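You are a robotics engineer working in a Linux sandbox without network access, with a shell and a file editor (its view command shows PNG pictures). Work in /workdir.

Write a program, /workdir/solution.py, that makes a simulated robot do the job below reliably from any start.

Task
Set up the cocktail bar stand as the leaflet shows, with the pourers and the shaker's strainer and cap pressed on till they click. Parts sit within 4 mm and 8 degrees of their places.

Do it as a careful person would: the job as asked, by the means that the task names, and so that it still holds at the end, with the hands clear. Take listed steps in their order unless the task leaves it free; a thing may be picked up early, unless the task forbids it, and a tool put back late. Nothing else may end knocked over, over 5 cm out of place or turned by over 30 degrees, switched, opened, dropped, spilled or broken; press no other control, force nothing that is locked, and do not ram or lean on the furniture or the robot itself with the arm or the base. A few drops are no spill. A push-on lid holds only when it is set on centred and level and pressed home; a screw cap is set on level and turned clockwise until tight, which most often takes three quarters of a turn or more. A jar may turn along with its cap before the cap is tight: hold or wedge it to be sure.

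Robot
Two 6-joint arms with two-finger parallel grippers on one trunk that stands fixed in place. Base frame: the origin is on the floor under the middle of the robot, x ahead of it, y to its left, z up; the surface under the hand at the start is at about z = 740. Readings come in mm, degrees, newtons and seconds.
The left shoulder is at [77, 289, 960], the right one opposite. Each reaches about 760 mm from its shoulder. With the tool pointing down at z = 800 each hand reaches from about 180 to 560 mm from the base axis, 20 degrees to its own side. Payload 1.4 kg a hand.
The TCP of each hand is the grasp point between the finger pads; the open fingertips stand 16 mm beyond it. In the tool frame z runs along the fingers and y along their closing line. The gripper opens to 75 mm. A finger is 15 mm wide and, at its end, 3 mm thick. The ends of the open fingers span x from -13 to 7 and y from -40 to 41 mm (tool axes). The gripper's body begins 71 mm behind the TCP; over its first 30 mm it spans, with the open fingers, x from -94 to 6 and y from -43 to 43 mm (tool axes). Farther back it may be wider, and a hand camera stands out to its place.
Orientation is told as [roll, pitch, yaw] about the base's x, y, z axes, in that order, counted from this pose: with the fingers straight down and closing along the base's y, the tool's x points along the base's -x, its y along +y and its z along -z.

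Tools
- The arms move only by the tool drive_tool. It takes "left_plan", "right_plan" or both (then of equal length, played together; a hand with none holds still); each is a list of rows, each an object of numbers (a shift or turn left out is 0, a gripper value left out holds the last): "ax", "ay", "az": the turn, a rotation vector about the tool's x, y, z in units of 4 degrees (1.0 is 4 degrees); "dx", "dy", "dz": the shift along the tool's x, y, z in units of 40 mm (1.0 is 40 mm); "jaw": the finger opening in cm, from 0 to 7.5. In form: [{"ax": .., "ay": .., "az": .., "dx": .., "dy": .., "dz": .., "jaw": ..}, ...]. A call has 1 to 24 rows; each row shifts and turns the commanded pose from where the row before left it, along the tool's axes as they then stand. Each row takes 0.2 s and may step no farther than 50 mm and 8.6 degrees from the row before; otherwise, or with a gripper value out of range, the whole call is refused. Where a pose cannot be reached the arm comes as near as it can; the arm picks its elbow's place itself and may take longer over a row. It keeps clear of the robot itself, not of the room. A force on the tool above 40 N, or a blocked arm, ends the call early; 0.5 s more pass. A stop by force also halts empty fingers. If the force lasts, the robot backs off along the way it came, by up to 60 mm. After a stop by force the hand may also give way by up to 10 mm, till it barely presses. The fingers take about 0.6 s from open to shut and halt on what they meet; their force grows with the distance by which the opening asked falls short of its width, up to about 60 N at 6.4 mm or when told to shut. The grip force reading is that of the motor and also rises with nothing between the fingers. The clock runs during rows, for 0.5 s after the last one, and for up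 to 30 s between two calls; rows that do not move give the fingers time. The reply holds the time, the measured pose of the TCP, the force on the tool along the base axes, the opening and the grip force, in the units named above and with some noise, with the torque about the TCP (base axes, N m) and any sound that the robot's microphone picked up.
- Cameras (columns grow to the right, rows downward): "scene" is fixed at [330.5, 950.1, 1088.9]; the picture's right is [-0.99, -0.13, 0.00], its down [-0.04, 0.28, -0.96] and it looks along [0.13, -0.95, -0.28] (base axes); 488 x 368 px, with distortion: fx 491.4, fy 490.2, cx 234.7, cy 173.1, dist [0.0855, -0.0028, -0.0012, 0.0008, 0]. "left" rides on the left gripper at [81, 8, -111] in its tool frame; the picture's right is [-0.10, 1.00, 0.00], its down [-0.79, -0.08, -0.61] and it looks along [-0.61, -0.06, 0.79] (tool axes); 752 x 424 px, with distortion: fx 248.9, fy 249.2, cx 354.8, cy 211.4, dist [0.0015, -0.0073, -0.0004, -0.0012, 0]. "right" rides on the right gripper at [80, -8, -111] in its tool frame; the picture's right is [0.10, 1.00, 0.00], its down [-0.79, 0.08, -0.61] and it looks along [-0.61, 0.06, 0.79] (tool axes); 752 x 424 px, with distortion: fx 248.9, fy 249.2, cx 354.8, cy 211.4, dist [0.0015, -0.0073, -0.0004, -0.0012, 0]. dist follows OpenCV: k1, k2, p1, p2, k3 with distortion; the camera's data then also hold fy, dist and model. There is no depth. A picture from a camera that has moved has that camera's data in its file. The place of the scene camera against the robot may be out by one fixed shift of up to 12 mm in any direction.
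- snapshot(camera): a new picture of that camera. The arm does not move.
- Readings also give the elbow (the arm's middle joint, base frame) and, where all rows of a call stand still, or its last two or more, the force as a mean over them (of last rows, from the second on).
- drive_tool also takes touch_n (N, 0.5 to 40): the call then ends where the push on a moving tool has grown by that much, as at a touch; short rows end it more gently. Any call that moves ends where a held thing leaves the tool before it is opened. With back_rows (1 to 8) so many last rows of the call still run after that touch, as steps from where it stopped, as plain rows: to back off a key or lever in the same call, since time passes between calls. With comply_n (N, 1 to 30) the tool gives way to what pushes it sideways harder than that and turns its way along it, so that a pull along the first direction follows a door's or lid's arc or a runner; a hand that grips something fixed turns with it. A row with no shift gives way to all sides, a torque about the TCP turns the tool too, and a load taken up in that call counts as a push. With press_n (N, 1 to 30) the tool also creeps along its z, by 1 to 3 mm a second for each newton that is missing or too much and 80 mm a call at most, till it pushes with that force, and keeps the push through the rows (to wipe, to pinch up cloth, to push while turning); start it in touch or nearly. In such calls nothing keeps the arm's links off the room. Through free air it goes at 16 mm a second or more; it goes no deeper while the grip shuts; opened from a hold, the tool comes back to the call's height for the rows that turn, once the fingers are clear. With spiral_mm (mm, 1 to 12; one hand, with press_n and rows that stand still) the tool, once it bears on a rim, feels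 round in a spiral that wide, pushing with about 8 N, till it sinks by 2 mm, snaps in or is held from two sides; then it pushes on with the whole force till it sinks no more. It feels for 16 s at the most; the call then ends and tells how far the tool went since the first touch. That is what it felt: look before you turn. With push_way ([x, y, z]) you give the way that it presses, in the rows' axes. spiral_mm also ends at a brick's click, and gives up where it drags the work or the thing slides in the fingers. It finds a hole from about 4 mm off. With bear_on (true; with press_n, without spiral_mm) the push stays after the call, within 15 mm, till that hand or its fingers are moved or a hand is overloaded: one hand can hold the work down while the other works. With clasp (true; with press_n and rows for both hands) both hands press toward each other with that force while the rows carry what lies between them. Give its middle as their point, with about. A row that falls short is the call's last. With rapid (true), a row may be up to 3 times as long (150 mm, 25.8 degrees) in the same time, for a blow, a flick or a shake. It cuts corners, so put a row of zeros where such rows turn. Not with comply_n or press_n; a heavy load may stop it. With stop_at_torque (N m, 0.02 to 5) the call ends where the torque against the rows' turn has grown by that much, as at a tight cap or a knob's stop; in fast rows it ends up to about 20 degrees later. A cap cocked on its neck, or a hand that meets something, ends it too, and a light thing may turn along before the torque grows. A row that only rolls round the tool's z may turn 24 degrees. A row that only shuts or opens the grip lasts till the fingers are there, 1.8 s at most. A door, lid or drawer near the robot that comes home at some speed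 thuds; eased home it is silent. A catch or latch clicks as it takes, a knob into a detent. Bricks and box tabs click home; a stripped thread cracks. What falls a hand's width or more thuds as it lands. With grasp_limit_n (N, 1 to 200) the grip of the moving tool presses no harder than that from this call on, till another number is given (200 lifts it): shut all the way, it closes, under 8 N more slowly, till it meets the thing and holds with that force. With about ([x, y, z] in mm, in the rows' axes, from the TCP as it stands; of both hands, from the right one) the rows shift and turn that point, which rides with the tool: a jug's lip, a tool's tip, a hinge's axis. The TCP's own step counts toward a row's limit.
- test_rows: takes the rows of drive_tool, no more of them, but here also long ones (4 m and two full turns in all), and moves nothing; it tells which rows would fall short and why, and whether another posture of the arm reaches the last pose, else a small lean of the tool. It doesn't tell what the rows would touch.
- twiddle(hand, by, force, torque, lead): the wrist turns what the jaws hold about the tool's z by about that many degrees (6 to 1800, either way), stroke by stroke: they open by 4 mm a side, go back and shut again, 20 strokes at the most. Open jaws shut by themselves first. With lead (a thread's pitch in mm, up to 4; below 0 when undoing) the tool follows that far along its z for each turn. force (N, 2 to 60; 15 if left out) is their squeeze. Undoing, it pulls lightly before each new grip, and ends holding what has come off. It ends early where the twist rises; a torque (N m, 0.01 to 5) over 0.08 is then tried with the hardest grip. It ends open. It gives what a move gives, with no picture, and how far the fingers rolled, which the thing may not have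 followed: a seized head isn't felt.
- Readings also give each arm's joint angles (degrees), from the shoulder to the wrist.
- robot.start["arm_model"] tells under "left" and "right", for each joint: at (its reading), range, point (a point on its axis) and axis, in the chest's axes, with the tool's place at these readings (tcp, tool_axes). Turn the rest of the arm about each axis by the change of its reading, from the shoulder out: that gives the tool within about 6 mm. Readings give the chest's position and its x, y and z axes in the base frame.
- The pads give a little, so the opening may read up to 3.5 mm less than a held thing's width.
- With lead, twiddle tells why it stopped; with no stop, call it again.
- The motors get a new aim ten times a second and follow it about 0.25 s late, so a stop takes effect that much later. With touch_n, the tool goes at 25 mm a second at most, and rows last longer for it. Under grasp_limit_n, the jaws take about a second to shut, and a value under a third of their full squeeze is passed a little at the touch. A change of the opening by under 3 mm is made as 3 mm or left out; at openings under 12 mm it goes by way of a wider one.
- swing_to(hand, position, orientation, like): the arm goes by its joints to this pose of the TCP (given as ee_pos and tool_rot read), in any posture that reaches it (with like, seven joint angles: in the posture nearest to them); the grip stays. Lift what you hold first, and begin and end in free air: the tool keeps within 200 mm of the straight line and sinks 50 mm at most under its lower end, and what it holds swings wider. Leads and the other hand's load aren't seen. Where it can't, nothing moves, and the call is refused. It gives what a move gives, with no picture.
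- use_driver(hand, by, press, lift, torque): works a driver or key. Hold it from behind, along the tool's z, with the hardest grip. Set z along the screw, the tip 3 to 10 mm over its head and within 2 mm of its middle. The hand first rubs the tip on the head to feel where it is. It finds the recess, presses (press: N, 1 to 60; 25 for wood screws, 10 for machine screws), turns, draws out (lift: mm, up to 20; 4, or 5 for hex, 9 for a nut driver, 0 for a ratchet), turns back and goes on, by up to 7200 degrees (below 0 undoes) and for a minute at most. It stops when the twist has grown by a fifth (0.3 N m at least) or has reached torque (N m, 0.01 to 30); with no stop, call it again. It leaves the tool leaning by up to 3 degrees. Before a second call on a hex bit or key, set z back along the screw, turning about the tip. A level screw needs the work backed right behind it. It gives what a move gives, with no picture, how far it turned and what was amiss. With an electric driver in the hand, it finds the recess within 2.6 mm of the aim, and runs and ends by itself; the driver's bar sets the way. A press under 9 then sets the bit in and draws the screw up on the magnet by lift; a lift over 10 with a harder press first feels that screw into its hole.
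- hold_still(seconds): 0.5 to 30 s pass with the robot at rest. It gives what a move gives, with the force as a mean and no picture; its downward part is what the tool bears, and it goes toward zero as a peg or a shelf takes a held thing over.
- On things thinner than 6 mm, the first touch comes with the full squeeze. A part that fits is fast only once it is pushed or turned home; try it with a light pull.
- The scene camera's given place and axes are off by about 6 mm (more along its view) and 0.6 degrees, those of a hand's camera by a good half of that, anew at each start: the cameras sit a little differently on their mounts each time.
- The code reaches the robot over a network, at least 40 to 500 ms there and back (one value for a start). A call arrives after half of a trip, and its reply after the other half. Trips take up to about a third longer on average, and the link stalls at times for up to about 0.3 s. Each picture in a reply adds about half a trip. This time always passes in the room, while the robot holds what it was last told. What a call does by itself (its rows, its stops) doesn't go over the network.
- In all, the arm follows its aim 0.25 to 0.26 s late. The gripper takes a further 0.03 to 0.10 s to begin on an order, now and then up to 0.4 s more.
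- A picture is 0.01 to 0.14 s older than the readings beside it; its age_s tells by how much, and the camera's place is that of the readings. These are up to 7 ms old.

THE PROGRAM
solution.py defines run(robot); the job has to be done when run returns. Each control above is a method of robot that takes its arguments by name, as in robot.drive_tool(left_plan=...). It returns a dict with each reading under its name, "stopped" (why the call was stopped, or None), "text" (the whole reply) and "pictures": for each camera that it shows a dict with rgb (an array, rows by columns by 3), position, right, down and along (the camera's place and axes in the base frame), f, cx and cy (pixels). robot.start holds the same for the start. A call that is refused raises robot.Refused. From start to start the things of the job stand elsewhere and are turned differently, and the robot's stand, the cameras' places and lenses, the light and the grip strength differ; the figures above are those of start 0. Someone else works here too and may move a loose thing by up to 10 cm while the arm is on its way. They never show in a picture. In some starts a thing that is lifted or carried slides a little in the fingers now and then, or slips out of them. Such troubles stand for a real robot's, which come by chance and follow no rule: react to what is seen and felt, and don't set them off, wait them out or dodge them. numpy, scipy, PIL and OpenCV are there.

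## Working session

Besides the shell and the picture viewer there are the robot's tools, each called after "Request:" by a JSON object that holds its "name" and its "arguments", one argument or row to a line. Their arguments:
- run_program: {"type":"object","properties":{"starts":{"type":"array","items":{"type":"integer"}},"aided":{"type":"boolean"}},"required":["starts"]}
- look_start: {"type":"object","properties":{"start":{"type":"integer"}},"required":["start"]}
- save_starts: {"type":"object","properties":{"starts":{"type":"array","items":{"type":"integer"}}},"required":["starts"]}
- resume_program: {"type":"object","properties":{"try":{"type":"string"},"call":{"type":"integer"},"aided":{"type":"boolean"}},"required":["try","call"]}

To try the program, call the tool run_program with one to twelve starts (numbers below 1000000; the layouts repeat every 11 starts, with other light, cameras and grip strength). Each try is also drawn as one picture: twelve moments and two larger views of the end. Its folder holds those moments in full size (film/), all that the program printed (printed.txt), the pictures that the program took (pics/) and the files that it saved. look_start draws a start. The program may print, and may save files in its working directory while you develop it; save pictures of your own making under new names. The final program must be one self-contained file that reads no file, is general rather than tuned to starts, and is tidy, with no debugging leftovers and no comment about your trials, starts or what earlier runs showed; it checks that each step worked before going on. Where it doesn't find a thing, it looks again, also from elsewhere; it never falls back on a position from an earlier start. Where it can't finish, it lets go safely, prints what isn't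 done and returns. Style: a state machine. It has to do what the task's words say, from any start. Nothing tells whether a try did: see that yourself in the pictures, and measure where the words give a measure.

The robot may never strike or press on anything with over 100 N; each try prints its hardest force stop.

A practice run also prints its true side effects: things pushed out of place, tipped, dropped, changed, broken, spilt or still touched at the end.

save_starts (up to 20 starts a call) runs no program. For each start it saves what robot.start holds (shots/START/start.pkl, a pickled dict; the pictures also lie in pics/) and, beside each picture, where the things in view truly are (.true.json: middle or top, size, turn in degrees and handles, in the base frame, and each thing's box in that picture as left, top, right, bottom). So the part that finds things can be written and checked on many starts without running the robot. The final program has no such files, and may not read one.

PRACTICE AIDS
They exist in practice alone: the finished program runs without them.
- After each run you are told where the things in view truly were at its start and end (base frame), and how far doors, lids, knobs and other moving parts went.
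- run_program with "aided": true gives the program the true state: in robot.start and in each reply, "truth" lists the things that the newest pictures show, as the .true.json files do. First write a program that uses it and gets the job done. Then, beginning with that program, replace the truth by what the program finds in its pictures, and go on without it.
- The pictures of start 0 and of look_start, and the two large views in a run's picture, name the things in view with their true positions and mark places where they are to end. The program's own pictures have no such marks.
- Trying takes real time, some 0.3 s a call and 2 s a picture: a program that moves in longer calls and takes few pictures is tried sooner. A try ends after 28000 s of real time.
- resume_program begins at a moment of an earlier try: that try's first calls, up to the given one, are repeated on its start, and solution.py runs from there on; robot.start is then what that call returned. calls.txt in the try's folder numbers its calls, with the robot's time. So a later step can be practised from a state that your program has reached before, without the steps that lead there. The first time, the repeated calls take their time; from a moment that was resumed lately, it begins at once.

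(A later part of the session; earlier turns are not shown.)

Request:
{"name": "run_program", "arguments": {
  "starts": [1,3,5],
  "aided": true
}}

```text
start 1: the program ran to its end; ended at 455 s after 350 calls; force stops 0; side effects: none; picture: runs/035_start1/film.png
truly, at the start (base frame, mm): orange bitters bottle middle [596.0, 350.0, 787.0], turned -60.0 degrees; green bitters bottle middle [374.0, 217.0, 787.0], turned 161.0 degrees; red bitters bottle middle [352.0, 320.0, 787.0], turned 128.0 degrees; olive pick middle [455.0, -387.0, 789.0], turned -94.0 degrees; olive pick middle [451.0, -431.0, 789.0], turned -94.0 degrees; olive pick middle [521.0, -240.0, 789.0], turned -95.0 degrees; olive pick middle [515.0, -285.0, 789.0], turned -94.0 degrees; steel stirrer middle [514.0, -347.0, 819.0], turned -94.0 degrees; wooden muddler middle [506.0, -414.0, 815.0], turned -94.0 degrees; olive jar middle [516.0, 254.0, 774.0], turned 45.0 degrees; steel jigger middle [330.0, 135.0, 765.0], turned 160.0 degrees; shaker tin middle [267.0, -246.0, 790.0], turned -172.0 degrees; brass pourer middle [578.0, -320.0, 750.0], turned 100.0 degrees; brass pourer middle [335.0, -60.0, 750.0], turned -72.0 degrees; brass pourer middle [400.0, -304.0, 750.0], turned -77.0 degrees; shaker strainer middle [233.0, -419.0, 762.0], turned 171.0 degrees
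truly, at the end (base frame, mm): orange bitters bottle middle [596.0, 350.0, 787.0], turned -60.0 degrees; green bitters bottle middle [374.0, 217.0, 787.0], turned 161.0 degrees; red bitters bottle middle [352.0, 320.0, 787.0], turned 128.0 degrees; olive pick middle [409.0, 67.0, 791.0], turned -43.0 degrees; olive pick middle [408.0, 35.0, 791.0], turned -64.0 degrees; olive pick middle [408.0, 101.0, 791.0], turned -94.0 degrees; olive pick middle [408.0, 135.0, 791.0], turned -78.0 degrees; steel stirrer middle [413.0, -78.0, 819.0], turned -75.0 degrees; wooden muddler middle [487.0, -60.0, 819.0], turned -65.0 degrees; olive jar middle [516.0, 254.0, 774.0], turned 45.0 degrees; steel jigger middle [330.0, 135.0, 765.0], turned 160.0 degrees; shaker tin middle [267.0, -246.0, 790.0], turned -172.0 degrees; brass pourer middle [578.0, -320.0, 750.0], turned 100.0 degrees; brass pourer middle [335.0, -60.0, 750.0], turned -72.0 degrees; brass pourer middle [400.0, -304.0, 750.0], turned -77.0 degrees; shaker strainer middle [233.0, -419.0, 762.0], turned 171.0 degrees
, 'red pourer': 6, 'tin': 6, 'strainer': 6, 'cap': 6, 'jigger': 6, 'jar': 6} calls 350 clock 454.7
........................................................................................................................................................................................................................................................................................................................................................................................................................................................................................................................................................................................................................................................................................................................................................................................................................................................................................................................................................................................................................................................................................................................................................................................................................................................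........................................................................................................................................................................................................................................................................................................................................................................................................................................................................................................................................................................................................................................................................................................................................................................................................................................................................................................................................................................................................................................................................................................................................................................................................................................

start 3: the program ran to its end; ended at 2427 s after 1494 calls; force stops 0; side effects: none; picture: runs/035_start3/film.png
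truly, at the start (base frame, mm): orange bitters bottle middle [393.0, 351.0, 787.0], turned 3.0 degrees; green bitters bottle middle [200.0, 181.0, 787.0], turned -129.0 degrees; red bitters bottle middle [560.0, 339.0, 787.0], turned -73.0 degrees; olive pick middle [445.0, -367.0, 789.0], turned -100.0 degrees; olive pick middle [437.0, -410.0, 789.0], turned -100.0 degrees; olive pick middle [524.0, -226.0, 789.0], turned -100.0 degrees; olive pick middle [514.0, -271.0, 789.0], turned -100.0 degrees; steel stirrer middle [507.0, -332.0, 819.0], turned -100.0 degrees; wooden muddler middle [493.0, -398.0, 815.0], turned -100.0 degrees; olive jar middle [287.0, -44.0, 774.0], turned -32.0 degrees; steel jigger middle [392.0, 291.0, 765.0], turned -176.0 degrees; shaker tin middle [244.0, -221.0, 790.0], turned -120.0 degrees; brass pourer middle [619.0, -443.0, 750.0], turned -124.0 degrees; brass pourer middle [557.0, -98.0, 750.0], turned -24.0 degrees; brass pourer middle [327.0, -151.0, 750.0], turned 180.0 degrees; shaker strainer middle [649.0, -310.0, 762.0], turned 164.0 degrees
truly, at the end (base frame, mm): orange bitters bottle middle [393.0, 351.0, 787.0], turned 3.0 degrees; green bitters bottle middle [200.0, 181.0, 787.0], turned -129.0 degrees; red bitters bottle middle [560.0, 339.0, 787.0], turned -73.0 degrees; olive pick middle [412.0, 102.0, 791.0], turned -47.0 degrees; olive pick middle [266.0, 103.0, 745.0], turned -166.0 degrees; olive pick middle [425.0, 71.0, 777.0], turned -42.0 degrees; olive pick middle [412.0, 138.0, 791.0], turned -72.0 degrees; steel stirrer middle [413.0, -78.0, 819.0], turned -78.0 degrees; wooden muddler middle [488.0, -60.0, 819.0], turned -67.0 degrees; olive jar middle [287.0, -44.0, 774.0], turned -32.0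 degrees; steel jigger middle [392.0, 291.0, 765.0], turned -176.0 degrees; shaker tin middle [244.0, -221.0, 790.0], turned -120.0 degrees; brass pourer middle [619.0, -443.0, 750.0], turned -124.0 degrees; brass pourer middle [557.0, -98.0, 750.0], turned -24.0 degrees; brass pourer middle [327.0, -151.0, 750.0], turned 180.0 degrees; shaker strainer middle [649.0, -310.0, 762.0], turned 164.0 degrees
jar': 6, 'muddler': 2, 'pick 1': 1, 'pick 2': 3, 'pick 3': 6, 'pick 4': 6} calls 1494 clock 2427.2
......................................................................................................................................................................................................................................................................................................................................................................................................................................................................................................................................................................................................................................................................................................................................................................................................................................................................................................................................................................................................................................................................................................................................................................................................................................................................................................................................................................................................................................................................................................................................................................................................................................................................................................................................................................................................................................................................................................................................................................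..........................................................................................................................................................................................................................................................................................................................................................................................................................................................................................................................

start 5: the program crashed; ended at 566 s after 415 calls; force stops 0; side effects: bar pick1 is still touched; picture: runs/035_start5/film.png
truly, at the start (base frame, mm): orange bitters bottle middle [570.0, 417.0, 787.0], turned 128.0 degrees; green bitters bottle middle [617.0, 310.0, 787.0], turned -66.0 degrees; red bitters bottle middle [245.0, 432.0, 787.0], turned -77.0 degrees; olive pick middle [540.0, -225.0, 789.0], turned -88.0 degrees; olive pick middle [541.0, -269.0, 789.0], turned -88.0 degrees; olive pick middle [590.0, -71.0, 789.0], turned -88.0 degrees; olive pick middle [589.0, -117.0, 789.0], turned -88.0 degrees; steel stirrer middle [594.0, -179.0, 819.0], turned -88.0 degrees; wooden muddler middle [594.0, -246.0, 815.0], turned -88.0 degrees; olive jar middle [352.0, 392.0, 774.0], turned -126.0 degrees; steel jigger middle [341.0, 123.0, 765.0], turned 110.0 degrees; shaker tin middle [336.0, 29.0, 790.0], turned -84.0 degrees; brass pourer middle [452.0, -334.0, 750.0], turned -156.0 degrees; brass pourer middle [496.0, -228.0, 750.0], turned 179.0 degrees; brass pourer middle [501.0, -54.0, 750.0], turned 48.0 degrees; shaker strainer middle [378.0, -61.0, 762.0], turned -4.0 degrees
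truly, at the end (base frame, mm): orange bitters bottle middle [570.0, 417.0, 787.0], turned 128.0 degrees; green bitters bottle middle [617.0, 310.0, 787.0], turned -66.0 degrees; red bitters bottle middle [245.0, 432.0, 787.0], turned -77.0 degrees; olive pick middle [386.0, 158.0, 872.0], turned -48.0 degrees; olive pick middle [458.0, 286.0, 791.0], turned -58.0 degrees; olive pick middle [458.0, 252.0, 791.0], turned -37.0 degrees; steel stirrer middle [458.0, 71.0, 820.0], turned -79.0 degrees; wooden muddler middle [538.0, 90.0, 819.0], turned 6.0 degrees; olive jar middle [352.0, 392.0, 774.0], turned -126.0 degrees; steel jigger middle [341.0, 123.0, 765.0], turned 110.0 degrees; shaker tin middle [336.0, 29.0, 790.0], turned -84.0 degrees; brass pourer middle [501.0, -54.0, 750.0], turned 48.0 degrees; shaker cap middle [291.0, -242.0, 752.0], turned -51.0 degrees; bar stand middle [500.0, 150.0, 756.0], turned -90.0 degrees; drying block middle [565.0, -167.0, 753.0], turned -88.0 degrees; leaflet middle [790.0, 172.0, 873.0], turned -100.0 degrees
26.0, 917.0] tilt2 yaw-48.0 mine [-4.  -5.2 56.9]
  r = _umath_linalg.det(a, signature=signature)
Traceback (most recent call last):
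  File "/workdir/dev/x10.py", line 2, in run
    def run(robot): x7.run(robot,('stirrer','muddler','pick'))
                    ~~~~~~^^^^^^^^^^^^^^^^^^^^^^^^^^^^^^^^^^^^
  File "/workdir/dev/x7.py", line 13, in run
    try: state=state()
               ~~~~~^^
  File "/workdir/dev/sol.py", line 1936, in sight_tip
    world.travel(arm, tcp + self.spot.rise * UP, self.axes, self.part, self.grip.held)
    ~~~~~~~~~~~~^^^^^^^^^^^^^^^^^^^^^^^^^^^^^^^^^^^^^^^^^^^^^^^^^^^^^^^^^^^^^^^^^^^^^^
  File "/workdir/dev/sol.py", line 1380, in travel
    arm.follow(find_path(arm, arm.joints_for(tcp, axes), self.obstacles(part), balls, held), 40 if held is None else 24, jaw)
    ~~~~~~~~~~^^^^^^^^^^^^^^^^^^^^^^^^^^^^^^^^^^^^^^^^^^^^^^^^^^^^^^^^^^^^^^^^^^^^^^^^^^^^^^^^^^^^^^^^^^^^^^^^^^^^^^^^^^^^^^^
  File "/workdir/dev/sol.py", line 1043, in follow
    rows = self.paced(start + np.linspace(0, 1, 20)[:, None] * (end - start), step)
  File "/workdir/dev/sol.py", line 989, in paced
    lengths = np.maximum(norm(np.diff(tcp, axis=0)), 330 * norm(turn_of(axes[:-1].transpose(0, 2, 1) @ axes[1:])))
                                                                ~~~~~~~^^^^^^^^^^^^^^^^^^^^^^^^^^^^^^^^^^^^^^^^^
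  File "/workdir/dev/sol.py", line 48, in turn_of
    return Rotation.from_matrix(matrix).as_rotvec()
           ~~~~~~~~~~~~~~~~~~~~^^^^^^^^
  File "scipy/spatial/transform/_rotation.pyx", line 1159, in scipy.spatial.transform._rotation.Rotation.from_matrix
numpy.linalg.LinAlgError: SVD did not converge
```

```bash
cd /workdir/runs; f(){ grep -v -E "found |^\.\.\.|stand \[|in hand" $1/printed.txt | cut -c1-150; }; f 035_start1 | sed -n 3,75p; for s in 1 3 5; do echo $s; grep -E "TROUBLE|cost .* axis|sight_tip" 035_start$s/printed.txt | sed 's/.*sight_tip/./' | cut -c1-60 | tr '\n' ' ' | sed 's/\. /./g'; echo; done
```

```text
[65 103s] plan
stirrer cost 1.5 right axis [-0.3 -0.  -0.9] at [ 501.  -350.6  818.5]
[65 103s] approach
  refit [-3.9 -0.5 -0.1] [-1.2 -0.3 -0. ] 0.25 T[17, 4, 1] z[744.0, 893.0] tilt2 yaw-94.0
[68 124s] grasp
  at grip [-0.5  0.5 -0.2] [0.2 0.1 0. ]
  closed 15.6 16.0
[74 130s] lift
[76 132s] carry
  put cost 0.8 [400.2 -81.1 750. ] [0. 0. 1.]
[78 139s] sight_tip
  tip [ 0.9 -0.1 -0.3] 0.41 T[14, 4, 0] z[860.0, 1009.0] tilt2 yaw-75.0 mine [ 0.6  0.2 57.3]
[81 143s] peck
    rim [-0.7 -0.2 -0. ] 0.64
    rim [-0.7 -0.2 -0. ] 0.68
  aim 0.5 [-0.3  0.  -0.4] [-0.4  0.1  4.1]
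    rim [-0.7 -0.2 -0. ] 0.69
  aim 0.4 [-0.2 -0.1 -0.2] [-0.4 -0.   4.1]
  landing [ 0.1 -0.   0. ] roll 17.0
    foot [1.5 1.  4.8] [-1.2, -0.1, 0.1]
    foot [-1.9 -1.2 -4.7] [-1.6, -0.7, 0.9]
[90 150s] lower
    rim [-1.  0. -0.] 0.56
    foot [ -2.1  -1.4 -26.6] [2.6, 2.0, 1.6]
[92 153s] release
[95 156s] inspect
  left [-3.6 -0.1 -0.3] [ 0.6 -0.3 -0. ] 0.31 T[17, 4, -5] z[745.0, 894.0] tilt3 yaw-75.0
[96 156s] choose
[96 156s] plan
muddler cost 1.5 right axis [-0.3 -0.  -0.9] at [ 492.  -417.6  815. ]
[96 156s] approach
  refit [-1.3  0.8 -0.1] [-0.3  0.  -0. ] 0.33 T[15, 3, 0] z[744.0, 886.0] tilt0 yaw-94.0
[98 161s] grasp
  at grip [-2.6  1.1 -1.2] [ 0.1  0.7 -0.1]
  closed 21.6 22.0
[105 168s] lift
   held [-2.5 -0.1  1.7] [ 0. -1. -0.] 0.37 T[14, 3, 1] z[778.0, 920.0] tilt1 yaw-94.0
[107 170s] carry
  put cost 0.8 [478.2 -63.8 750. ] [0. 0. 1.]
[109 178s] insert
   over [-0.1  0.1  0.3] [-0. -0. -0.] 0.32 T[11, 3, 1] z[785.0, 927.0] tilt1 yaw-65.0
  start [-0.  -0.1  1.3] [ 0.1 -0.1 -0.2]
   try [-12.5   1.    3.2] [-0.4 -5.5  0.2] 0.38 T[9, 1, 1] z[755.0, 897.0] tilt1 yaw-65.0
    foot [  5.3   1.5 -15.2] [-3.0, -2.0, -0.8]
[118 188s] lower
   down [-1.3  0.1  0.2] [-0.1 -0.6  0.1] 0.42 T[8, 0, 0] z[748.0, 891.0] tilt3 yaw-65.0
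    foot [  6.3   1.9 -22.1] [-4.1, -2.5, 2.4]
[120 190s] release
[123 194s] inspect
  left [-3.2  0.5 -0.5] [-0.1 -0.1  0. ] 0.32 T[12, 3, -2] z[748.0, 890.0] tilt0 yaw-65.0
[124 194s] choose
[124 194s] plan
pick 1 cost 2.4 right axis [-0.5 -0.  -0.9] at [ 502.  -288.6  789.2]
[124 194s] approach
  refit [-1.3  0.4 -0.1] [-3.2 -0.3 -0. ] 0.45 T[14, 3, 0] z[744.0, 835.0] tilt2 yaw-94.0
[126 199s] grasp
  at grip [0.3 0.2 1. ] [-0.1 -0.2  0.2]
  closed 12.9 14.0
[130 203s] lift
[132 205s] carry
  put cost 1.1 [402.4 133.5 750. ] [0. 0. 1.]
[134 214s] sight_tip
  tip [-1.9 -0.1  1.1] 0.48 T[11, 3, -1] z[843.0, 934.0] tilt3 yaw-78.0 mine [-1.4 -0.1 57.3]
[137 222s] peck
    rim [-1.1 -0.4 -0. ] 0.57
    rim [-1.1 -0.5 -0. ] 0.56
  aim 1.2 [0.6 0.3 0.1] [-0.4  0.5  4.1]
    rim [-1.1 -0.5 -0. ] 0.5
  aim 0.8 [-0.3 -0.3 -0.2] [-0.6  0.7  4.5]
  landing [ 0.3 -0.1  0. ] roll 25.0
    foot [0.5 0.9 4.8] [-0.3, -0.5, -0.3]
    foot [-2.7 -0.2 -6. ] [-1.8, -2.7, 0.1]
[155 237s] lower
1
stirrer cost 1.5 right axis [-0.3 -0. -0.9] at [ 501. -350 .muddler cost 1.5 right axis [-0.3 -0. -0.9] at [ 492. -417 pick 1 cost 2.4 right axis [-0.5 -0. -0.9] at [ 502. -288..pick 2 cost 3.0 right axis [-0.3 -0. -0.9] at [ 509. -243......pick 3 cost 3.1 right axis [-0.3 -0. -0.9] at [ 440. -390...pick 4 cost 2.7 right axis [-0.3 -0. -0.9] at [ 436. -435..
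3
stirrer cost 1.6 right axis [-0.3 -0. -0.9] at [ 515. -335 ..........muddler cost 1.6 right axis [-0.3 -0. -0.9] at [ 499. -400 TROUBLE muddler: a move is out of the right arm's reach TROUBLE muddler: there is no spot for the part in this grip muddler cost 1.7 right axis [-0.3 -0. -0.9] at [ 236.8 -130 pick 1 cost 2.6 right axis [-0.5 -0. -0.9] at [ 520. -273.............TROUBLE pick 1: the part does not go in .........pick 2 cost 3.2 right axis [-0.5 -0. -0.9] at [ 533. -231........TROUBLE pick 2: stopped in row 6 (right hand): the held thin pick 2 cost 3.7 right axis [-0.5 -0. -0.9] at [ 442. -414.............TROUBLE pick 2: the part does not go in pick 2 cost 2.7 left axis [-0.3 -0. -0.9] at [274.2  65.7 7 TROUBLE pick 2: the part is not where it was pick 2 cost 3.4 right axis [-0.5 -0. -0.9] at [ 451. -371......pick 3 cost 4.9 left axis [-0.2 -0. -1.] at [312.8 -29.2 7 TROUBLE pick 3: the fingers did not close on the part pick 3 cost 12.6 left axis [-0.9 -0. -0.4] at [289.5  98.2  .TROUBLE pick 3: the left arm fell short TROUBLE pick 3: the part is not where it was put pick 3 cost 29.7 right axis [-1.-0.-0.] at [ 378.8 -280.9  TROUBLE pick 3: stopped in row 11 (right hand): the held thi pick 3 cost inf left axis [-0.-0.-1.] at [280. -17.5 744.TROUBLE pick 3: no arm can take the part pick 3 cost inf left axis [-0.-0.-1.] at [ 457.4 -261.3  7 TROUBLE pick 3: no arm can take the part pick 4 cost inf left axis [-0.-0.-1.] at [289. -19.8 744.TROUBLE pick 4: no arm can take the part pick 4 cost inf left axis [-0.-0.-1.] at [ 548.1 -260.7  7 TROUBLE pick 4: no arm can take the part pick 4 cost inf left axis [-0.-0.-1.] at [319.7  -4.3 744.TROUBLE pick 4: no arm can take the part pick 4 cost inf left axis [-0.-0.-1.] at [ 530.8 -353.2  7 TROUBLE pick 4: no arm can take the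 part pick 4 cost 57.0 right axis [-1.-0.-0.] at [ 489.6 -486.1  TROUBLE pick 4: the fingers did not close on the part pick 4 cost 58.5 right axis [-1.-0.-0.] at [ 490.1 -486.2  pick 4 cost 7.6 right axis [-0.9 -0. -0.4] at [ 238.4 -482..TROUBLE pick 4: the right arm fell short 
5
stirrer cost 2.2 right axis [-0.5 -0. -0.9] at [ 586. -184 ..........muddler cost 3.1 right axis [-0.6 -0. -0.8] at [ 582. -254 TROUBLE muddler: a move is out of the right arm's reach TROUBLE muddler: there is no spot for the part in this grip muddler cost 1.9 left axis [-0.3 -0. -0.9] at [241.9  79.1  pick 1 cost 4.0 left axis [-0.7 -0. -0.7] at [581. -78.7 7 .pick 2 cost 7.8 left axis [-0.7 -0. -0.7] at [ 578. -123.7 .pick 3 cost 5.4 right axis [-0.7 -0. -0.7] at [ 529. -276...
```

```bash
cd /workdir/dev; cat > pk.py <<'E'
import sys,re
for run in sys.argv[1:]:
    print('==',run);o=''
    L=open(f'/workdir/runs/{run}/printed.txt').read().split('\n')
    for i,l in enumerate(L):
        l=re.sub(r'\s+',' ',l).replace('[ ','[')
        if ' cost ' in l and 'axis' in l: print(o);o='';print(l[:50],end='')
        if l.startswith(' tip'): print(o);m=re.match(r' tip (\[.*?\]) (\S+) (.*?)mine',l);o=f"  tip{m[1]} c{m[2]} {re.sub(r'T.*tilt','t',m[3]).split(' yaw')[0]}"
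        if l.startswith(' landing'):
            f=[re.sub(r'\s+',' ',x).replace('[ ','[') for x in L[i+1:i+5] if 'foot' in x];o+=l.replace(' landing',' land').replace(' 0. ]',']').replace(' -0. ]',']')+' -> '+(f[1].split(']')[0][6:]+']' if len(f)>1 else '?')
        if l.endswith('] lower'): o+=' IN'
        if 'TROUBLE' in l: o+=' '+l[:60]
    print(o)
E
python3 pk.py 035_start1 035_start3 035_start5 | grep -v '^$' | head -120 | cut -c1-130
```

```text
== 035_start1
stirrer cost 1.5 right axis [-0.3 -0. -0.9] at [50
  tip[0.9 -0.1 -0.3] c0.41 t2 land [0.1 -0.] roll 17.0 -> [-1.9 -1.2 -4.7] IN
muddler cost 1.5 right axis [-0.3 -0. -0.9] at [49 IN
pick 1 cost 2.4 right axis [-0.5 -0. -0.9] at [502
  tip[-1.9 -0.1 1.1] c0.48 t3 land [0.3 -0.1] roll 25.0 -> [-2.7 -0.2 -6. ] IN
pick 2 cost 3.0 right axis [-0.3 -0. -0.9] at [509
  tip[5.8 -0.9 -2.4] c0.48 t1 land [0. 0. 0.] roll 38.0 -> [-1. 0.2 -0.2]
  tip[0. 0.2 -0. ] c0.49 t4 land [-0.3 0.] roll 35.0 -> [0.7 0.3 1.5]
  tip[-1.4 0.1 0.6] c0.49 t4 land [1.8 0.2] roll 36.0 -> [-0.9 0.2 -0.1]
  tip[1. 0.3 -0.5] c0.5 t3 land [-1.6 0.4] roll 38.0 -> [0.7 1. 0.6]
  tip[-1.1 -0.1 0.5] c0.5 t3 land [0.4 -0.3] roll 37.0 -> [0.1 -1.6 -6.6] IN
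pick 3 cost 3.1 right axis [-0.3 -0. -0.9] at [440
  tip[-3.1 0.6 1.1] c0.47 t3 land [0.4 -0.3] roll 6.0 -> [-2. -2.2 -2. ]
  tip[-0.6 0. 0.2] c0.48 t1 land [0.4 -0.2] roll 5.0 -> [-2.4 -0.7 -6.1] IN
pick 4 cost 2.7 right axis [-0.3 -0. -0.9] at [436
  tip[-0.8 2.2 0.3] c0.49 t3 land [-0.5 0.2] roll 31.0 -> [-0.4 -0.3 -4.5] IN
== 035_start3
stirrer cost 1.6 right axis [-0.3 -0. -0.9] at [51
  tip[-0.2 0.2 0.1] c0.47 t2 land [0.1 -0.3] roll 22.0 -> [-0.6 -0.4 -3.5]
  tip[1. 0.1 -0.3] c0.46 t2 land [-0.2 0.2] roll 26.0 -> [2.4 1.2 3.6]
  tip[-1. -0.3 0.4] c0.48 t1 land [1.4 0.4] roll 22.0 -> [-1.4 -0.3 -3.4]
  tip[0.7 -0.2 -0.3] c0.45 t2 land [-2. -0.1] roll 24.0 -> [4.2 0.3 3.8]
  tip[-0.7 -0.4 0.3] c0.46 t2 land [-0.2 0.3] roll 23.0 -> [0.5 -0.9 -3.3]
  tip[0.7 0.2 -0.3] c0.41 t2 land [2.8 -0.2] roll 23.0 -> [-2.3 0.2 -2.5]
  tip[0.5 -0.4 -0.2] c0.47 t1 land [-3. -0.4] roll 25.0 -> [6.1 2.4 4.4]
  tip[-0.2 0. 0.1] c0.47 t2 land [1.9 0.3] roll 26.0 -> [-0.8 0.6 -1.6]
  tip[0.7 0.4 -0.3] c0.44 t2 land [-1.9 -0.4] roll 24.0 -> [2.2 1.5 2.4]
  tip[-1. -0.1 0.4] c0.45 t2 land [-0.2 0.2] roll 22.0 -> [-2.1 -0.5 -6.4] IN
muddler cost 1.6 right axis [-0.3 -0. -0.9] at [49 IN TROUBLE muddler: a move is out of the right arm's reach TROUBLE muddler: the
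muddler cost 1.7 right axis [-0.3 -0. -0.9] at [23 IN
pick 1 cost 2.6 right axis [-0.5 -0. -0.9] at [520
  tip[-2.2 2.5 1.2] c0.47 t2 land [0.4 -0.1] roll 30.0 -> [1.4 1.2 4.5]
  tip[-2.6 -0.3 1.4] c0.5 t1 land [-0.8 0.7] roll 31.0 -> [0.5 0.6 -2.2]
  tip[1.4 -0.1 -0.7] c0.51 t2 land [-0.1 0.5] roll 28.0 -> [-2.1 -1.7 0.4]
  tip[-0. -0.2 0. ] c0.49 t2 land [-1.5 -0.3] roll 27.0 -> [-1.2 -0.8 1.5]
  tip[-0.8 -1.2 0.4] c0.51 t2 land [0.4 -0.] roll 31.0 -> [0.3 1.6 0.6]
  tip[-0. -0.2 0. ] c0.47 t3 land [3.2 -0.5] roll 30.0 -> [-2.5 -1.1 -2. ]
  tip[1.1 0.1 -0.6] c0.51 t2 land [-2.7 1.1] roll 32.0 -> [1.4 0.5 -3.6]
  tip[1.5 0.3 -0.8] c0.5 t2 land [1.4 0.5] roll 33.0 -> [-1.8 0. 4.1]
  tip[-2.3 -0.1 1.2] c0.46 t1 land [-1.6 -0.2] roll 36.0 -> [2.5 -1.1 -0.1]
  tip[0.4 -0. -0.2] c0.5 t2 land [-0.1 0.1] roll 31.0 -> [-0.9 0.4 0.8]
  tip[-0.8 -0.4 0.4] c0.5 t1 land [4.7 0.1] roll 34.0 -> [-4.5 -2.1 0.1]
  tip[0. 0.2 -0. ] c0.48 t3 land [-5. 0.2] roll 31.0 -> [6.1 3. -1. ] TROUBLE pick 1: the part does not go in
  tip[0.7 -0. -0.4] c0.49 t2 land [0.1 -0.] roll 22.0 -> [-0.5 -0.5 -2.4]
  tip[1.1 -0.1 -0.6] c0.5 t2 land [0.1 0.1] roll 18.0 -> [0.8 -0.2 -1.7]
  tip[1.5 -0.1 -0.8] c0.44 t1 land [1.2 -0.4] roll 19.0 -> [-1.6 -1.1 -0.7]
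  tip[-0.4 0.2 0.2] c0.49 t0 land [-1.2 0.1] roll 22.0 -> [2.2 2.4 3.3]
  tip[-1.5 -0.3 0.9] c0.45 t0 land [-0.1 0.3] roll 20.0 -> [0.1 0.9 1.3]
  tip[-0.7 0.2 0.4] c0.5 t2 land [3.7 1.5] roll 18.0 -> [-2.4 -2.4 -0.1]
  tip[0.4 -0. -0.2] c0.48 t2 land [-2.9 -0.1] roll 25.0 -> [3.8 2.1 3.4]
  tip[-1.8 -0.1 0.9] c0.47 t1 land [1.5 -0.4] roll 16.0 -> [-0.4 -1.5 -1. ]
  tip[0.4 0.2 -0.2] c0.51 t3 land [-1.9 0.2] roll 22.0 -> [0.6 0.7 -7.7] IN
pick 2 cost 3.2 right axis [-0.5 -0. -0.9] at [533
  tip[-0.7 0.6 0.4] c0.5 t1 land [0.2 -0.1] roll 39.0 -> [-0.1 0.9 -2. ]
  tip[1.2 0.3 -0.7] c0.5 t1 land [-0.4 0.2] roll 38.0 -> [-0.9 0.4 -2.4]
  tip[1.2 -0.3 -0.7] c0.49 t1 land [1.5 0.2] roll 41.0 -> [0.2 1.2 5.1]
  tip[-2.8 -0. 1.7] c0.51 t1 land [-1.4 0.5] roll 38.0 -> [0.7 -0.5 -1. ]
  tip[0.8 0.2 -0.4] c0.49 t2 land [-0.1 -0.1] roll 41.0 -> [0.4 -0.2 -2.8]
  tip[1.9 -0.5 -1.2] c0.5 t1 land [2.8 -0.3] roll 39.0 -> [-2.8 -0. -1.1] TROUBLE pick 2: stopped in row 6 (right hand): the held 
pick 2 cost 3.7 right axis [-0.5 -0. -0.9] at [442
  tip[-4.4 -0.7 2.5] c0.5 t3 land [-0.9 1.7] roll 25.0 -> [1.6 1.9 2.6]
  tip[-1.5 0.3 0.7] c0.5 t2 land [0.5 0.5] roll 31.0 -> [-1.1 0.1 -3.3]
  tip[1.4 -0.1 -0.7] c0.47 t3 land [1.4 -0.3] roll 39.0 -> [1.7 -0.8 -0.3]
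  tip[0.4 0.2 -0.2] c0.49 t1 land [-1.5 0.1] roll 42.0 -> [3.3 1.3 3.3]
  tip[-1.5 -0.1 0.8] c0.49 t1 land [0.4 0.4] roll 40.0 -> [-0.1 -0.6 -1. ]
  tip[0.4 0.2 -0.2] c0.51 t2 land [2.6 -0.1] roll 42.0 -> [-3.2 0.2 0.8]
  tip[-0.4 -0.6 0.2] c0.5 t2 land [-3.1 -0.2] roll 40.0 -> [2. 0.6 -1.3]
  tip[1.1 0.1 -0.5] c0.48 t2 land [1.8 0.2] roll 41.0 -> [-0.8 -0.6 -1.2]
  tip[0.4 0.2 -0.2] c0.51 t1 land [-1.5 -0.2] roll 41.0 -> [3.3 0.9 2.7]
  tip[-1.5 0.1 0.8] c0.47 t2 land [-0.3 0.2] roll 39.0 -> [-1.3 1.3 -3.1]
  tip[1.1 -0.1 -0.5] c0.48 t2 land [4.4 0.3] roll 41.0 -> [-3.7 0.3 3.1]
  tip[-1.9 0.1 0.9] c0.47 t1 land [-4.3 0.2] roll 42.0 -> [3.8 0.9 -0.8] TROUBLE pick 2: the part does not go in
pick 2 cost 2.7 left axis [-0.3 -0. -0.9] at [274. TROUBLE pick 2: the part is not where it was
pick 2 cost 3.4 right axis [-0.5 -0. -0.9] at [451
  tip[-0.4 -0.8 0.2] c0.5 t1 land [0.2 -0.2] roll 40.0 -> [0.2 -0.2 -2.1]
  tip[0.4 0.8 -0.2] c0.48 t1 land [-0.1 0.1] roll 36.0 -> [-1.3 0.7 -3.5]
  tip[1.9 -0.3 -1.1] c0.49 t1 land [1.5 0.3] roll 39.0 -> [0.7 2.8 6.2]
  tip[-3.2 0. 1.9] c0.5 t1 land [-1.5 -0.3] roll 36.0 -> [1.4 1.5 -1.1]
  tip[2.6 0.2 -1.5] c0.52 t3 land [-0.2 0.1] roll 41.0 -> [-0.3 -0.6 -5.8] IN
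pick 3 cost 4.9 left axis [-0.2 -0. -1. ] at [312. TROUBLE pick 3: the fingers did not close on the part
pick 3 cost 12.6 left axis [-0.9 -0. -0.4] at [289 TROUBLE pick 3: the left arm fell short TROUBLE pick 3: the part is not where i
pick 3 cost 29.7 right axis [-1. -0. -0.] at [378. TROUBLE pick 3: stopped in row 11 (right hand): the held thi
pick 3 cost inf left axis [-0. -0. -1.] at [280. - TROUBLE pick 3: no arm can take the part
pick 3 cost inf left axis [-0. -0. -1.] at [457.4  TROUBLE pick 3: no arm can take the part
pick 4 cost inf left axis [-0. -0. -1.] at [289. - TROUBLE pick 4: no arm can take the part
pick 4 cost inf left axis [-0. -0. -1.] at [548.1  TROUBLE pick 4: no arm can take the part
pick 4 cost inf left axis [-0. -0. -1.] at [319.7  TROUBLE pick 4: no arm can take the part
pick 4 cost inf left axis [-0. -0. -1.] at [530.8  TROUBLE pick 4: no arm can take the part
pick 4 cost 57.0 right axis [-1. -0. -0.] at [489. TROUBLE pick 4: the fingers did not close on the part
pick 4 cost 58.5 right axis [-1. -0. -0.] at [490.
pick 4 cost 7.6 right axis [-0.9 -0. -0.4] at [238 TROUBLE pick 4: the right arm fell short
== 035_start5
stirrer cost 2.2 right axis [-0.5 -0. -0.9] at [58
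  tip[8.1 -1.7 -5.1] c0.3 t3 land [0.6 0.6] roll 19.0 -> [-0.9 1.2 0.7]
  tip[-0.6 0.6 0.4] c0.4 t2 land [-0.2 0.] roll 24.0 -> [-1.4 -0.4 -2.5]
  tip[1.2 0.6 -0.8] c0.4 t1 land [1.4 -0.2] roll 23.0 -> [-2. -1.3 -2.1]
  tip[-1.2 0.8 0.8] c0.31 t2 land [-1.7 -0.3] roll 24.0 -> [2.8 2.1 3.1]
  tip[1.4 -0.6 -1. ] c0.33 t1 land [-0.4 0.2] roll 24.0 -> [-1.2 -0.5 -3.2]
  tip[0.3 0.6 -0.2] c0.39 t2 land [3.2 0.1] roll 23.0 -> [-3. -0.2 0.2]
  tip[-0. 0. 0.] c0.29 t2 land [-2.8 0.2] roll 22.0 -> [3.6 0.8 2.8]
  tip[-1.8 1.2 1.2] c0.41 t2 land [1.4 0.5] roll 23.0 -> [-1.8 0.8 -0.7]
  tip[0.6 -1. -0.4] c0.35 t1 land [-1.4 -0.3] roll 24.0 -> [2. 0.9 1.7]
  tip[-0.3 0.2 0.2] c0.34 t1 land [-0.6 -0.2] roll 23.0 -> [-1.3 0.3 -4.2] IN
muddler cost 3.1 right axis [-0.6 -0. -0.8] at [58 IN TROUBLE muddler: a move is out of the right arm's reach TROUBLE muddler: the
muddler cost 1.9 left axis [-0.3 -0. -0.9] at [241 IN
pick 1 cost 4.0 left axis [-0.7 -0. -0.7] at [581.
  tip[3.5 0.1 -4. ] c0.46 t2 land [0.1 -0.3] roll 11.0 -> [-1.3 -1.1 -4.9] IN
pick 2 cost 7.8 left axis [-0.7 -0. -0.7] at [578.
  tip[0.5 0.2 -0.6] c0.39 t3 land [-1.2 -0.4] roll -12.0 -> [-2.3 0.6 -6.4] IN
pick 3 cost 5.4 right axis [-0.7 -0. -0.7] at [529
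  tip[-7.3 0.6 6.9] c0.29 t2
```

```bash
cd /workdir/runs; for s in 1 3 5; do grep -A2 "landing" 035_start$s/printed.txt | grep foot | sed 's/ *foot//;s/[][,]/ /g' | awk 'NR%2==1{a=$6} NR%2==0{printf "%.1f:%.1f>%.1f  ",$3,a,$6}'; echo; echo; done; grep -B8 -A6 "TROUBLE muddler: a move" 035_start3/printed.txt | cut -c1-150;  grep -B6 -A12 "the held thing" 035_start3/printed.txt | cut -c1-250 | head -24
```

```text
-4.7:0.1>0.9  -6.0:-0.3>0.1  -0.2:-0.2>1.0  1.5:0.0>2.7  -0.1:-0.8>0.7  0.6:-0.1>1.5  -6.6:-0.9>-0.6  -2.0:0.8>1.3  -6.1:-0.7>0.4  -4.5:-0.6>1.3  

-3.5:-0.8>-0.2  3.6:-1.1>3.6  -3.4:-0.8>-0.7  3.8:-1.6>2.3  -3.3:0.7>0.2  -2.5:-0.5>0.2  4.4:0.4>5.1  -1.6:-0.3>0.6  2.4:-0.8>2.7  -6.4:-1.1>-1.0  4.5:0.2>0.7  -2.2:-1.9>0.2  0.4:-0.2>4.6  1.5:0.3>1.5  0.6:1.0>1.7  -2.0:0.8>0.1  -3.6:-0.4>0.9  4.1:-1.2>1.0  -0.1:-0.4>1.3  0.8:-0.4>-0.4  0.1:0.4>0.1  -1.0:0.3>2.3  -2.4:-1.3>0.2  -1.7:-0.1>0.4  -0.7:-1.1>1.1  3.3:-0.2>3.6  1.3:0.5>1.1  -0.1:0.9>2.7  3.4:-0.6>0.7  -1.0:-0.3>0.3  -7.7:-1.6>-1.2  -2.0:0.3>1.8  -2.4:1.0>0.7  5.1:-0.7>2.9  -1.0:-0.1>-0.3  -2.8:0.4>0.7  -1.1:-0.6>1.3  2.6:0.6>2.8  -3.3:-0.7>-0.9  -0.3:0.0>0.9  3.3:-0.4>3.1  -1.0:1.2>0.5  0.8:-0.4>4.1  -1.3:1.0>0.5  -1.2:-0.9>0.5  2.7:0.3>2.9  -3.1:-1.7>-0.5  3.1:-0.2>2.1  -0.8:0.4>1.3  -2.1:1.4>-0.5  -3.5:-0.1>0.6  6.2:0.1>5.7  -1.1:-0.5>1.0  -5.8:1.3>0.3  

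0.7:-0.5>0.8  -2.5:-1.3>-0.4  -2.1:0.4>0.7  3.1:0.6>3.9  -3.2:0.2>0.2  0.2:-0.1>1.0  2.8:-1.6>3.2  -0.7:-0.6>0.3  1.7:-1.6>0.9  -4.2:0.0>0.5  -4.9:-0.6>2.2  -6.4:-0.4>1.3  

   over [ 4.6 -0.9 -1.5] [ 0.3  2.1 -0.4] 0.36 T[-7, 3, 0] z[787.0, 930.0] tilt3 yaw-78.0
    stand [-0.8 -0.2  0.6] 0.64
  start [0.6 0.  0.5] [0.1 0.  0. ]
    in hand 0.23 0.3 [-27.4   2.1  10. ]
   try [-29.4   0.8  11.1] [ -0.4 -13.7   0.1] 0.3 T[-14, 1, 2] z[750.0, 893.0] tilt3 yaw-76.0
    stand [0.  1.2 0.4] 0.56
    foot [ 17.2   4.3 -20.4] [-3.8, -2.2, -0.8]
[252 401s] lower
TROUBLE muddler: a move is out of the right arm's reach
[252 401s] recover
[254 405s] carry
  put cost inf [496.3 -63.2 750. ] [0. 0. 1.]
TROUBLE muddler: there is no spot for the part in this grip
[254 405s] recover
[256 409s] put_away
    foot [-1.7  0.5  4.7] [2.5, 3.3, -0.6]
    foot [-2.8 -0.  -1.1] [0.1, -0.4, 1.3]
    foot [-2.8 -0.  -1.1] [0.1, -0.4, 1.3]
[854 1235s] withdraw
    foot [-3.2 -0.4 -1.5] [-0.1, -0.7, -0.5]
[856 1238s] sight_tip
TROUBLE pick 2: stopped in row 6 (right hand): the held thing left the tool; the commanded pose is now the measured one
[858 1241s] recover
[861 1246s] choose
[861 1246s] search
  found pick [312.8 -29.2 789.2] [0. 0. 1.] 1.08 T[111, 95, -12] z[766.0, 787.0] tilt86 yaw-91.0
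[872 1276s] choose
[872 1276s] plan
pick 2 cost 3.7 right axis [-0.5 -0.  -0.9] at [ 442.  -414.2  789.2]
[872 1276s] approach
  refit [-2.6  2.  -0. ] [0.3 0.1 0. ] 0.35 T[-2, 2, 0] z[744.0, 835.0] tilt2 yaw-100.0
[875 1288s] grasp
  at grip [ 0.7 -0.4 -0.6] [-0.6 -0.7 -0.3]
  closed 13.3 14.0
--
[1332 2015s] grasp
  at grip [-1.   0.4  0.1] [ 0.2  0.1 -0.2]
  closed 12.9 14.0
[1336 2022s] lift
```

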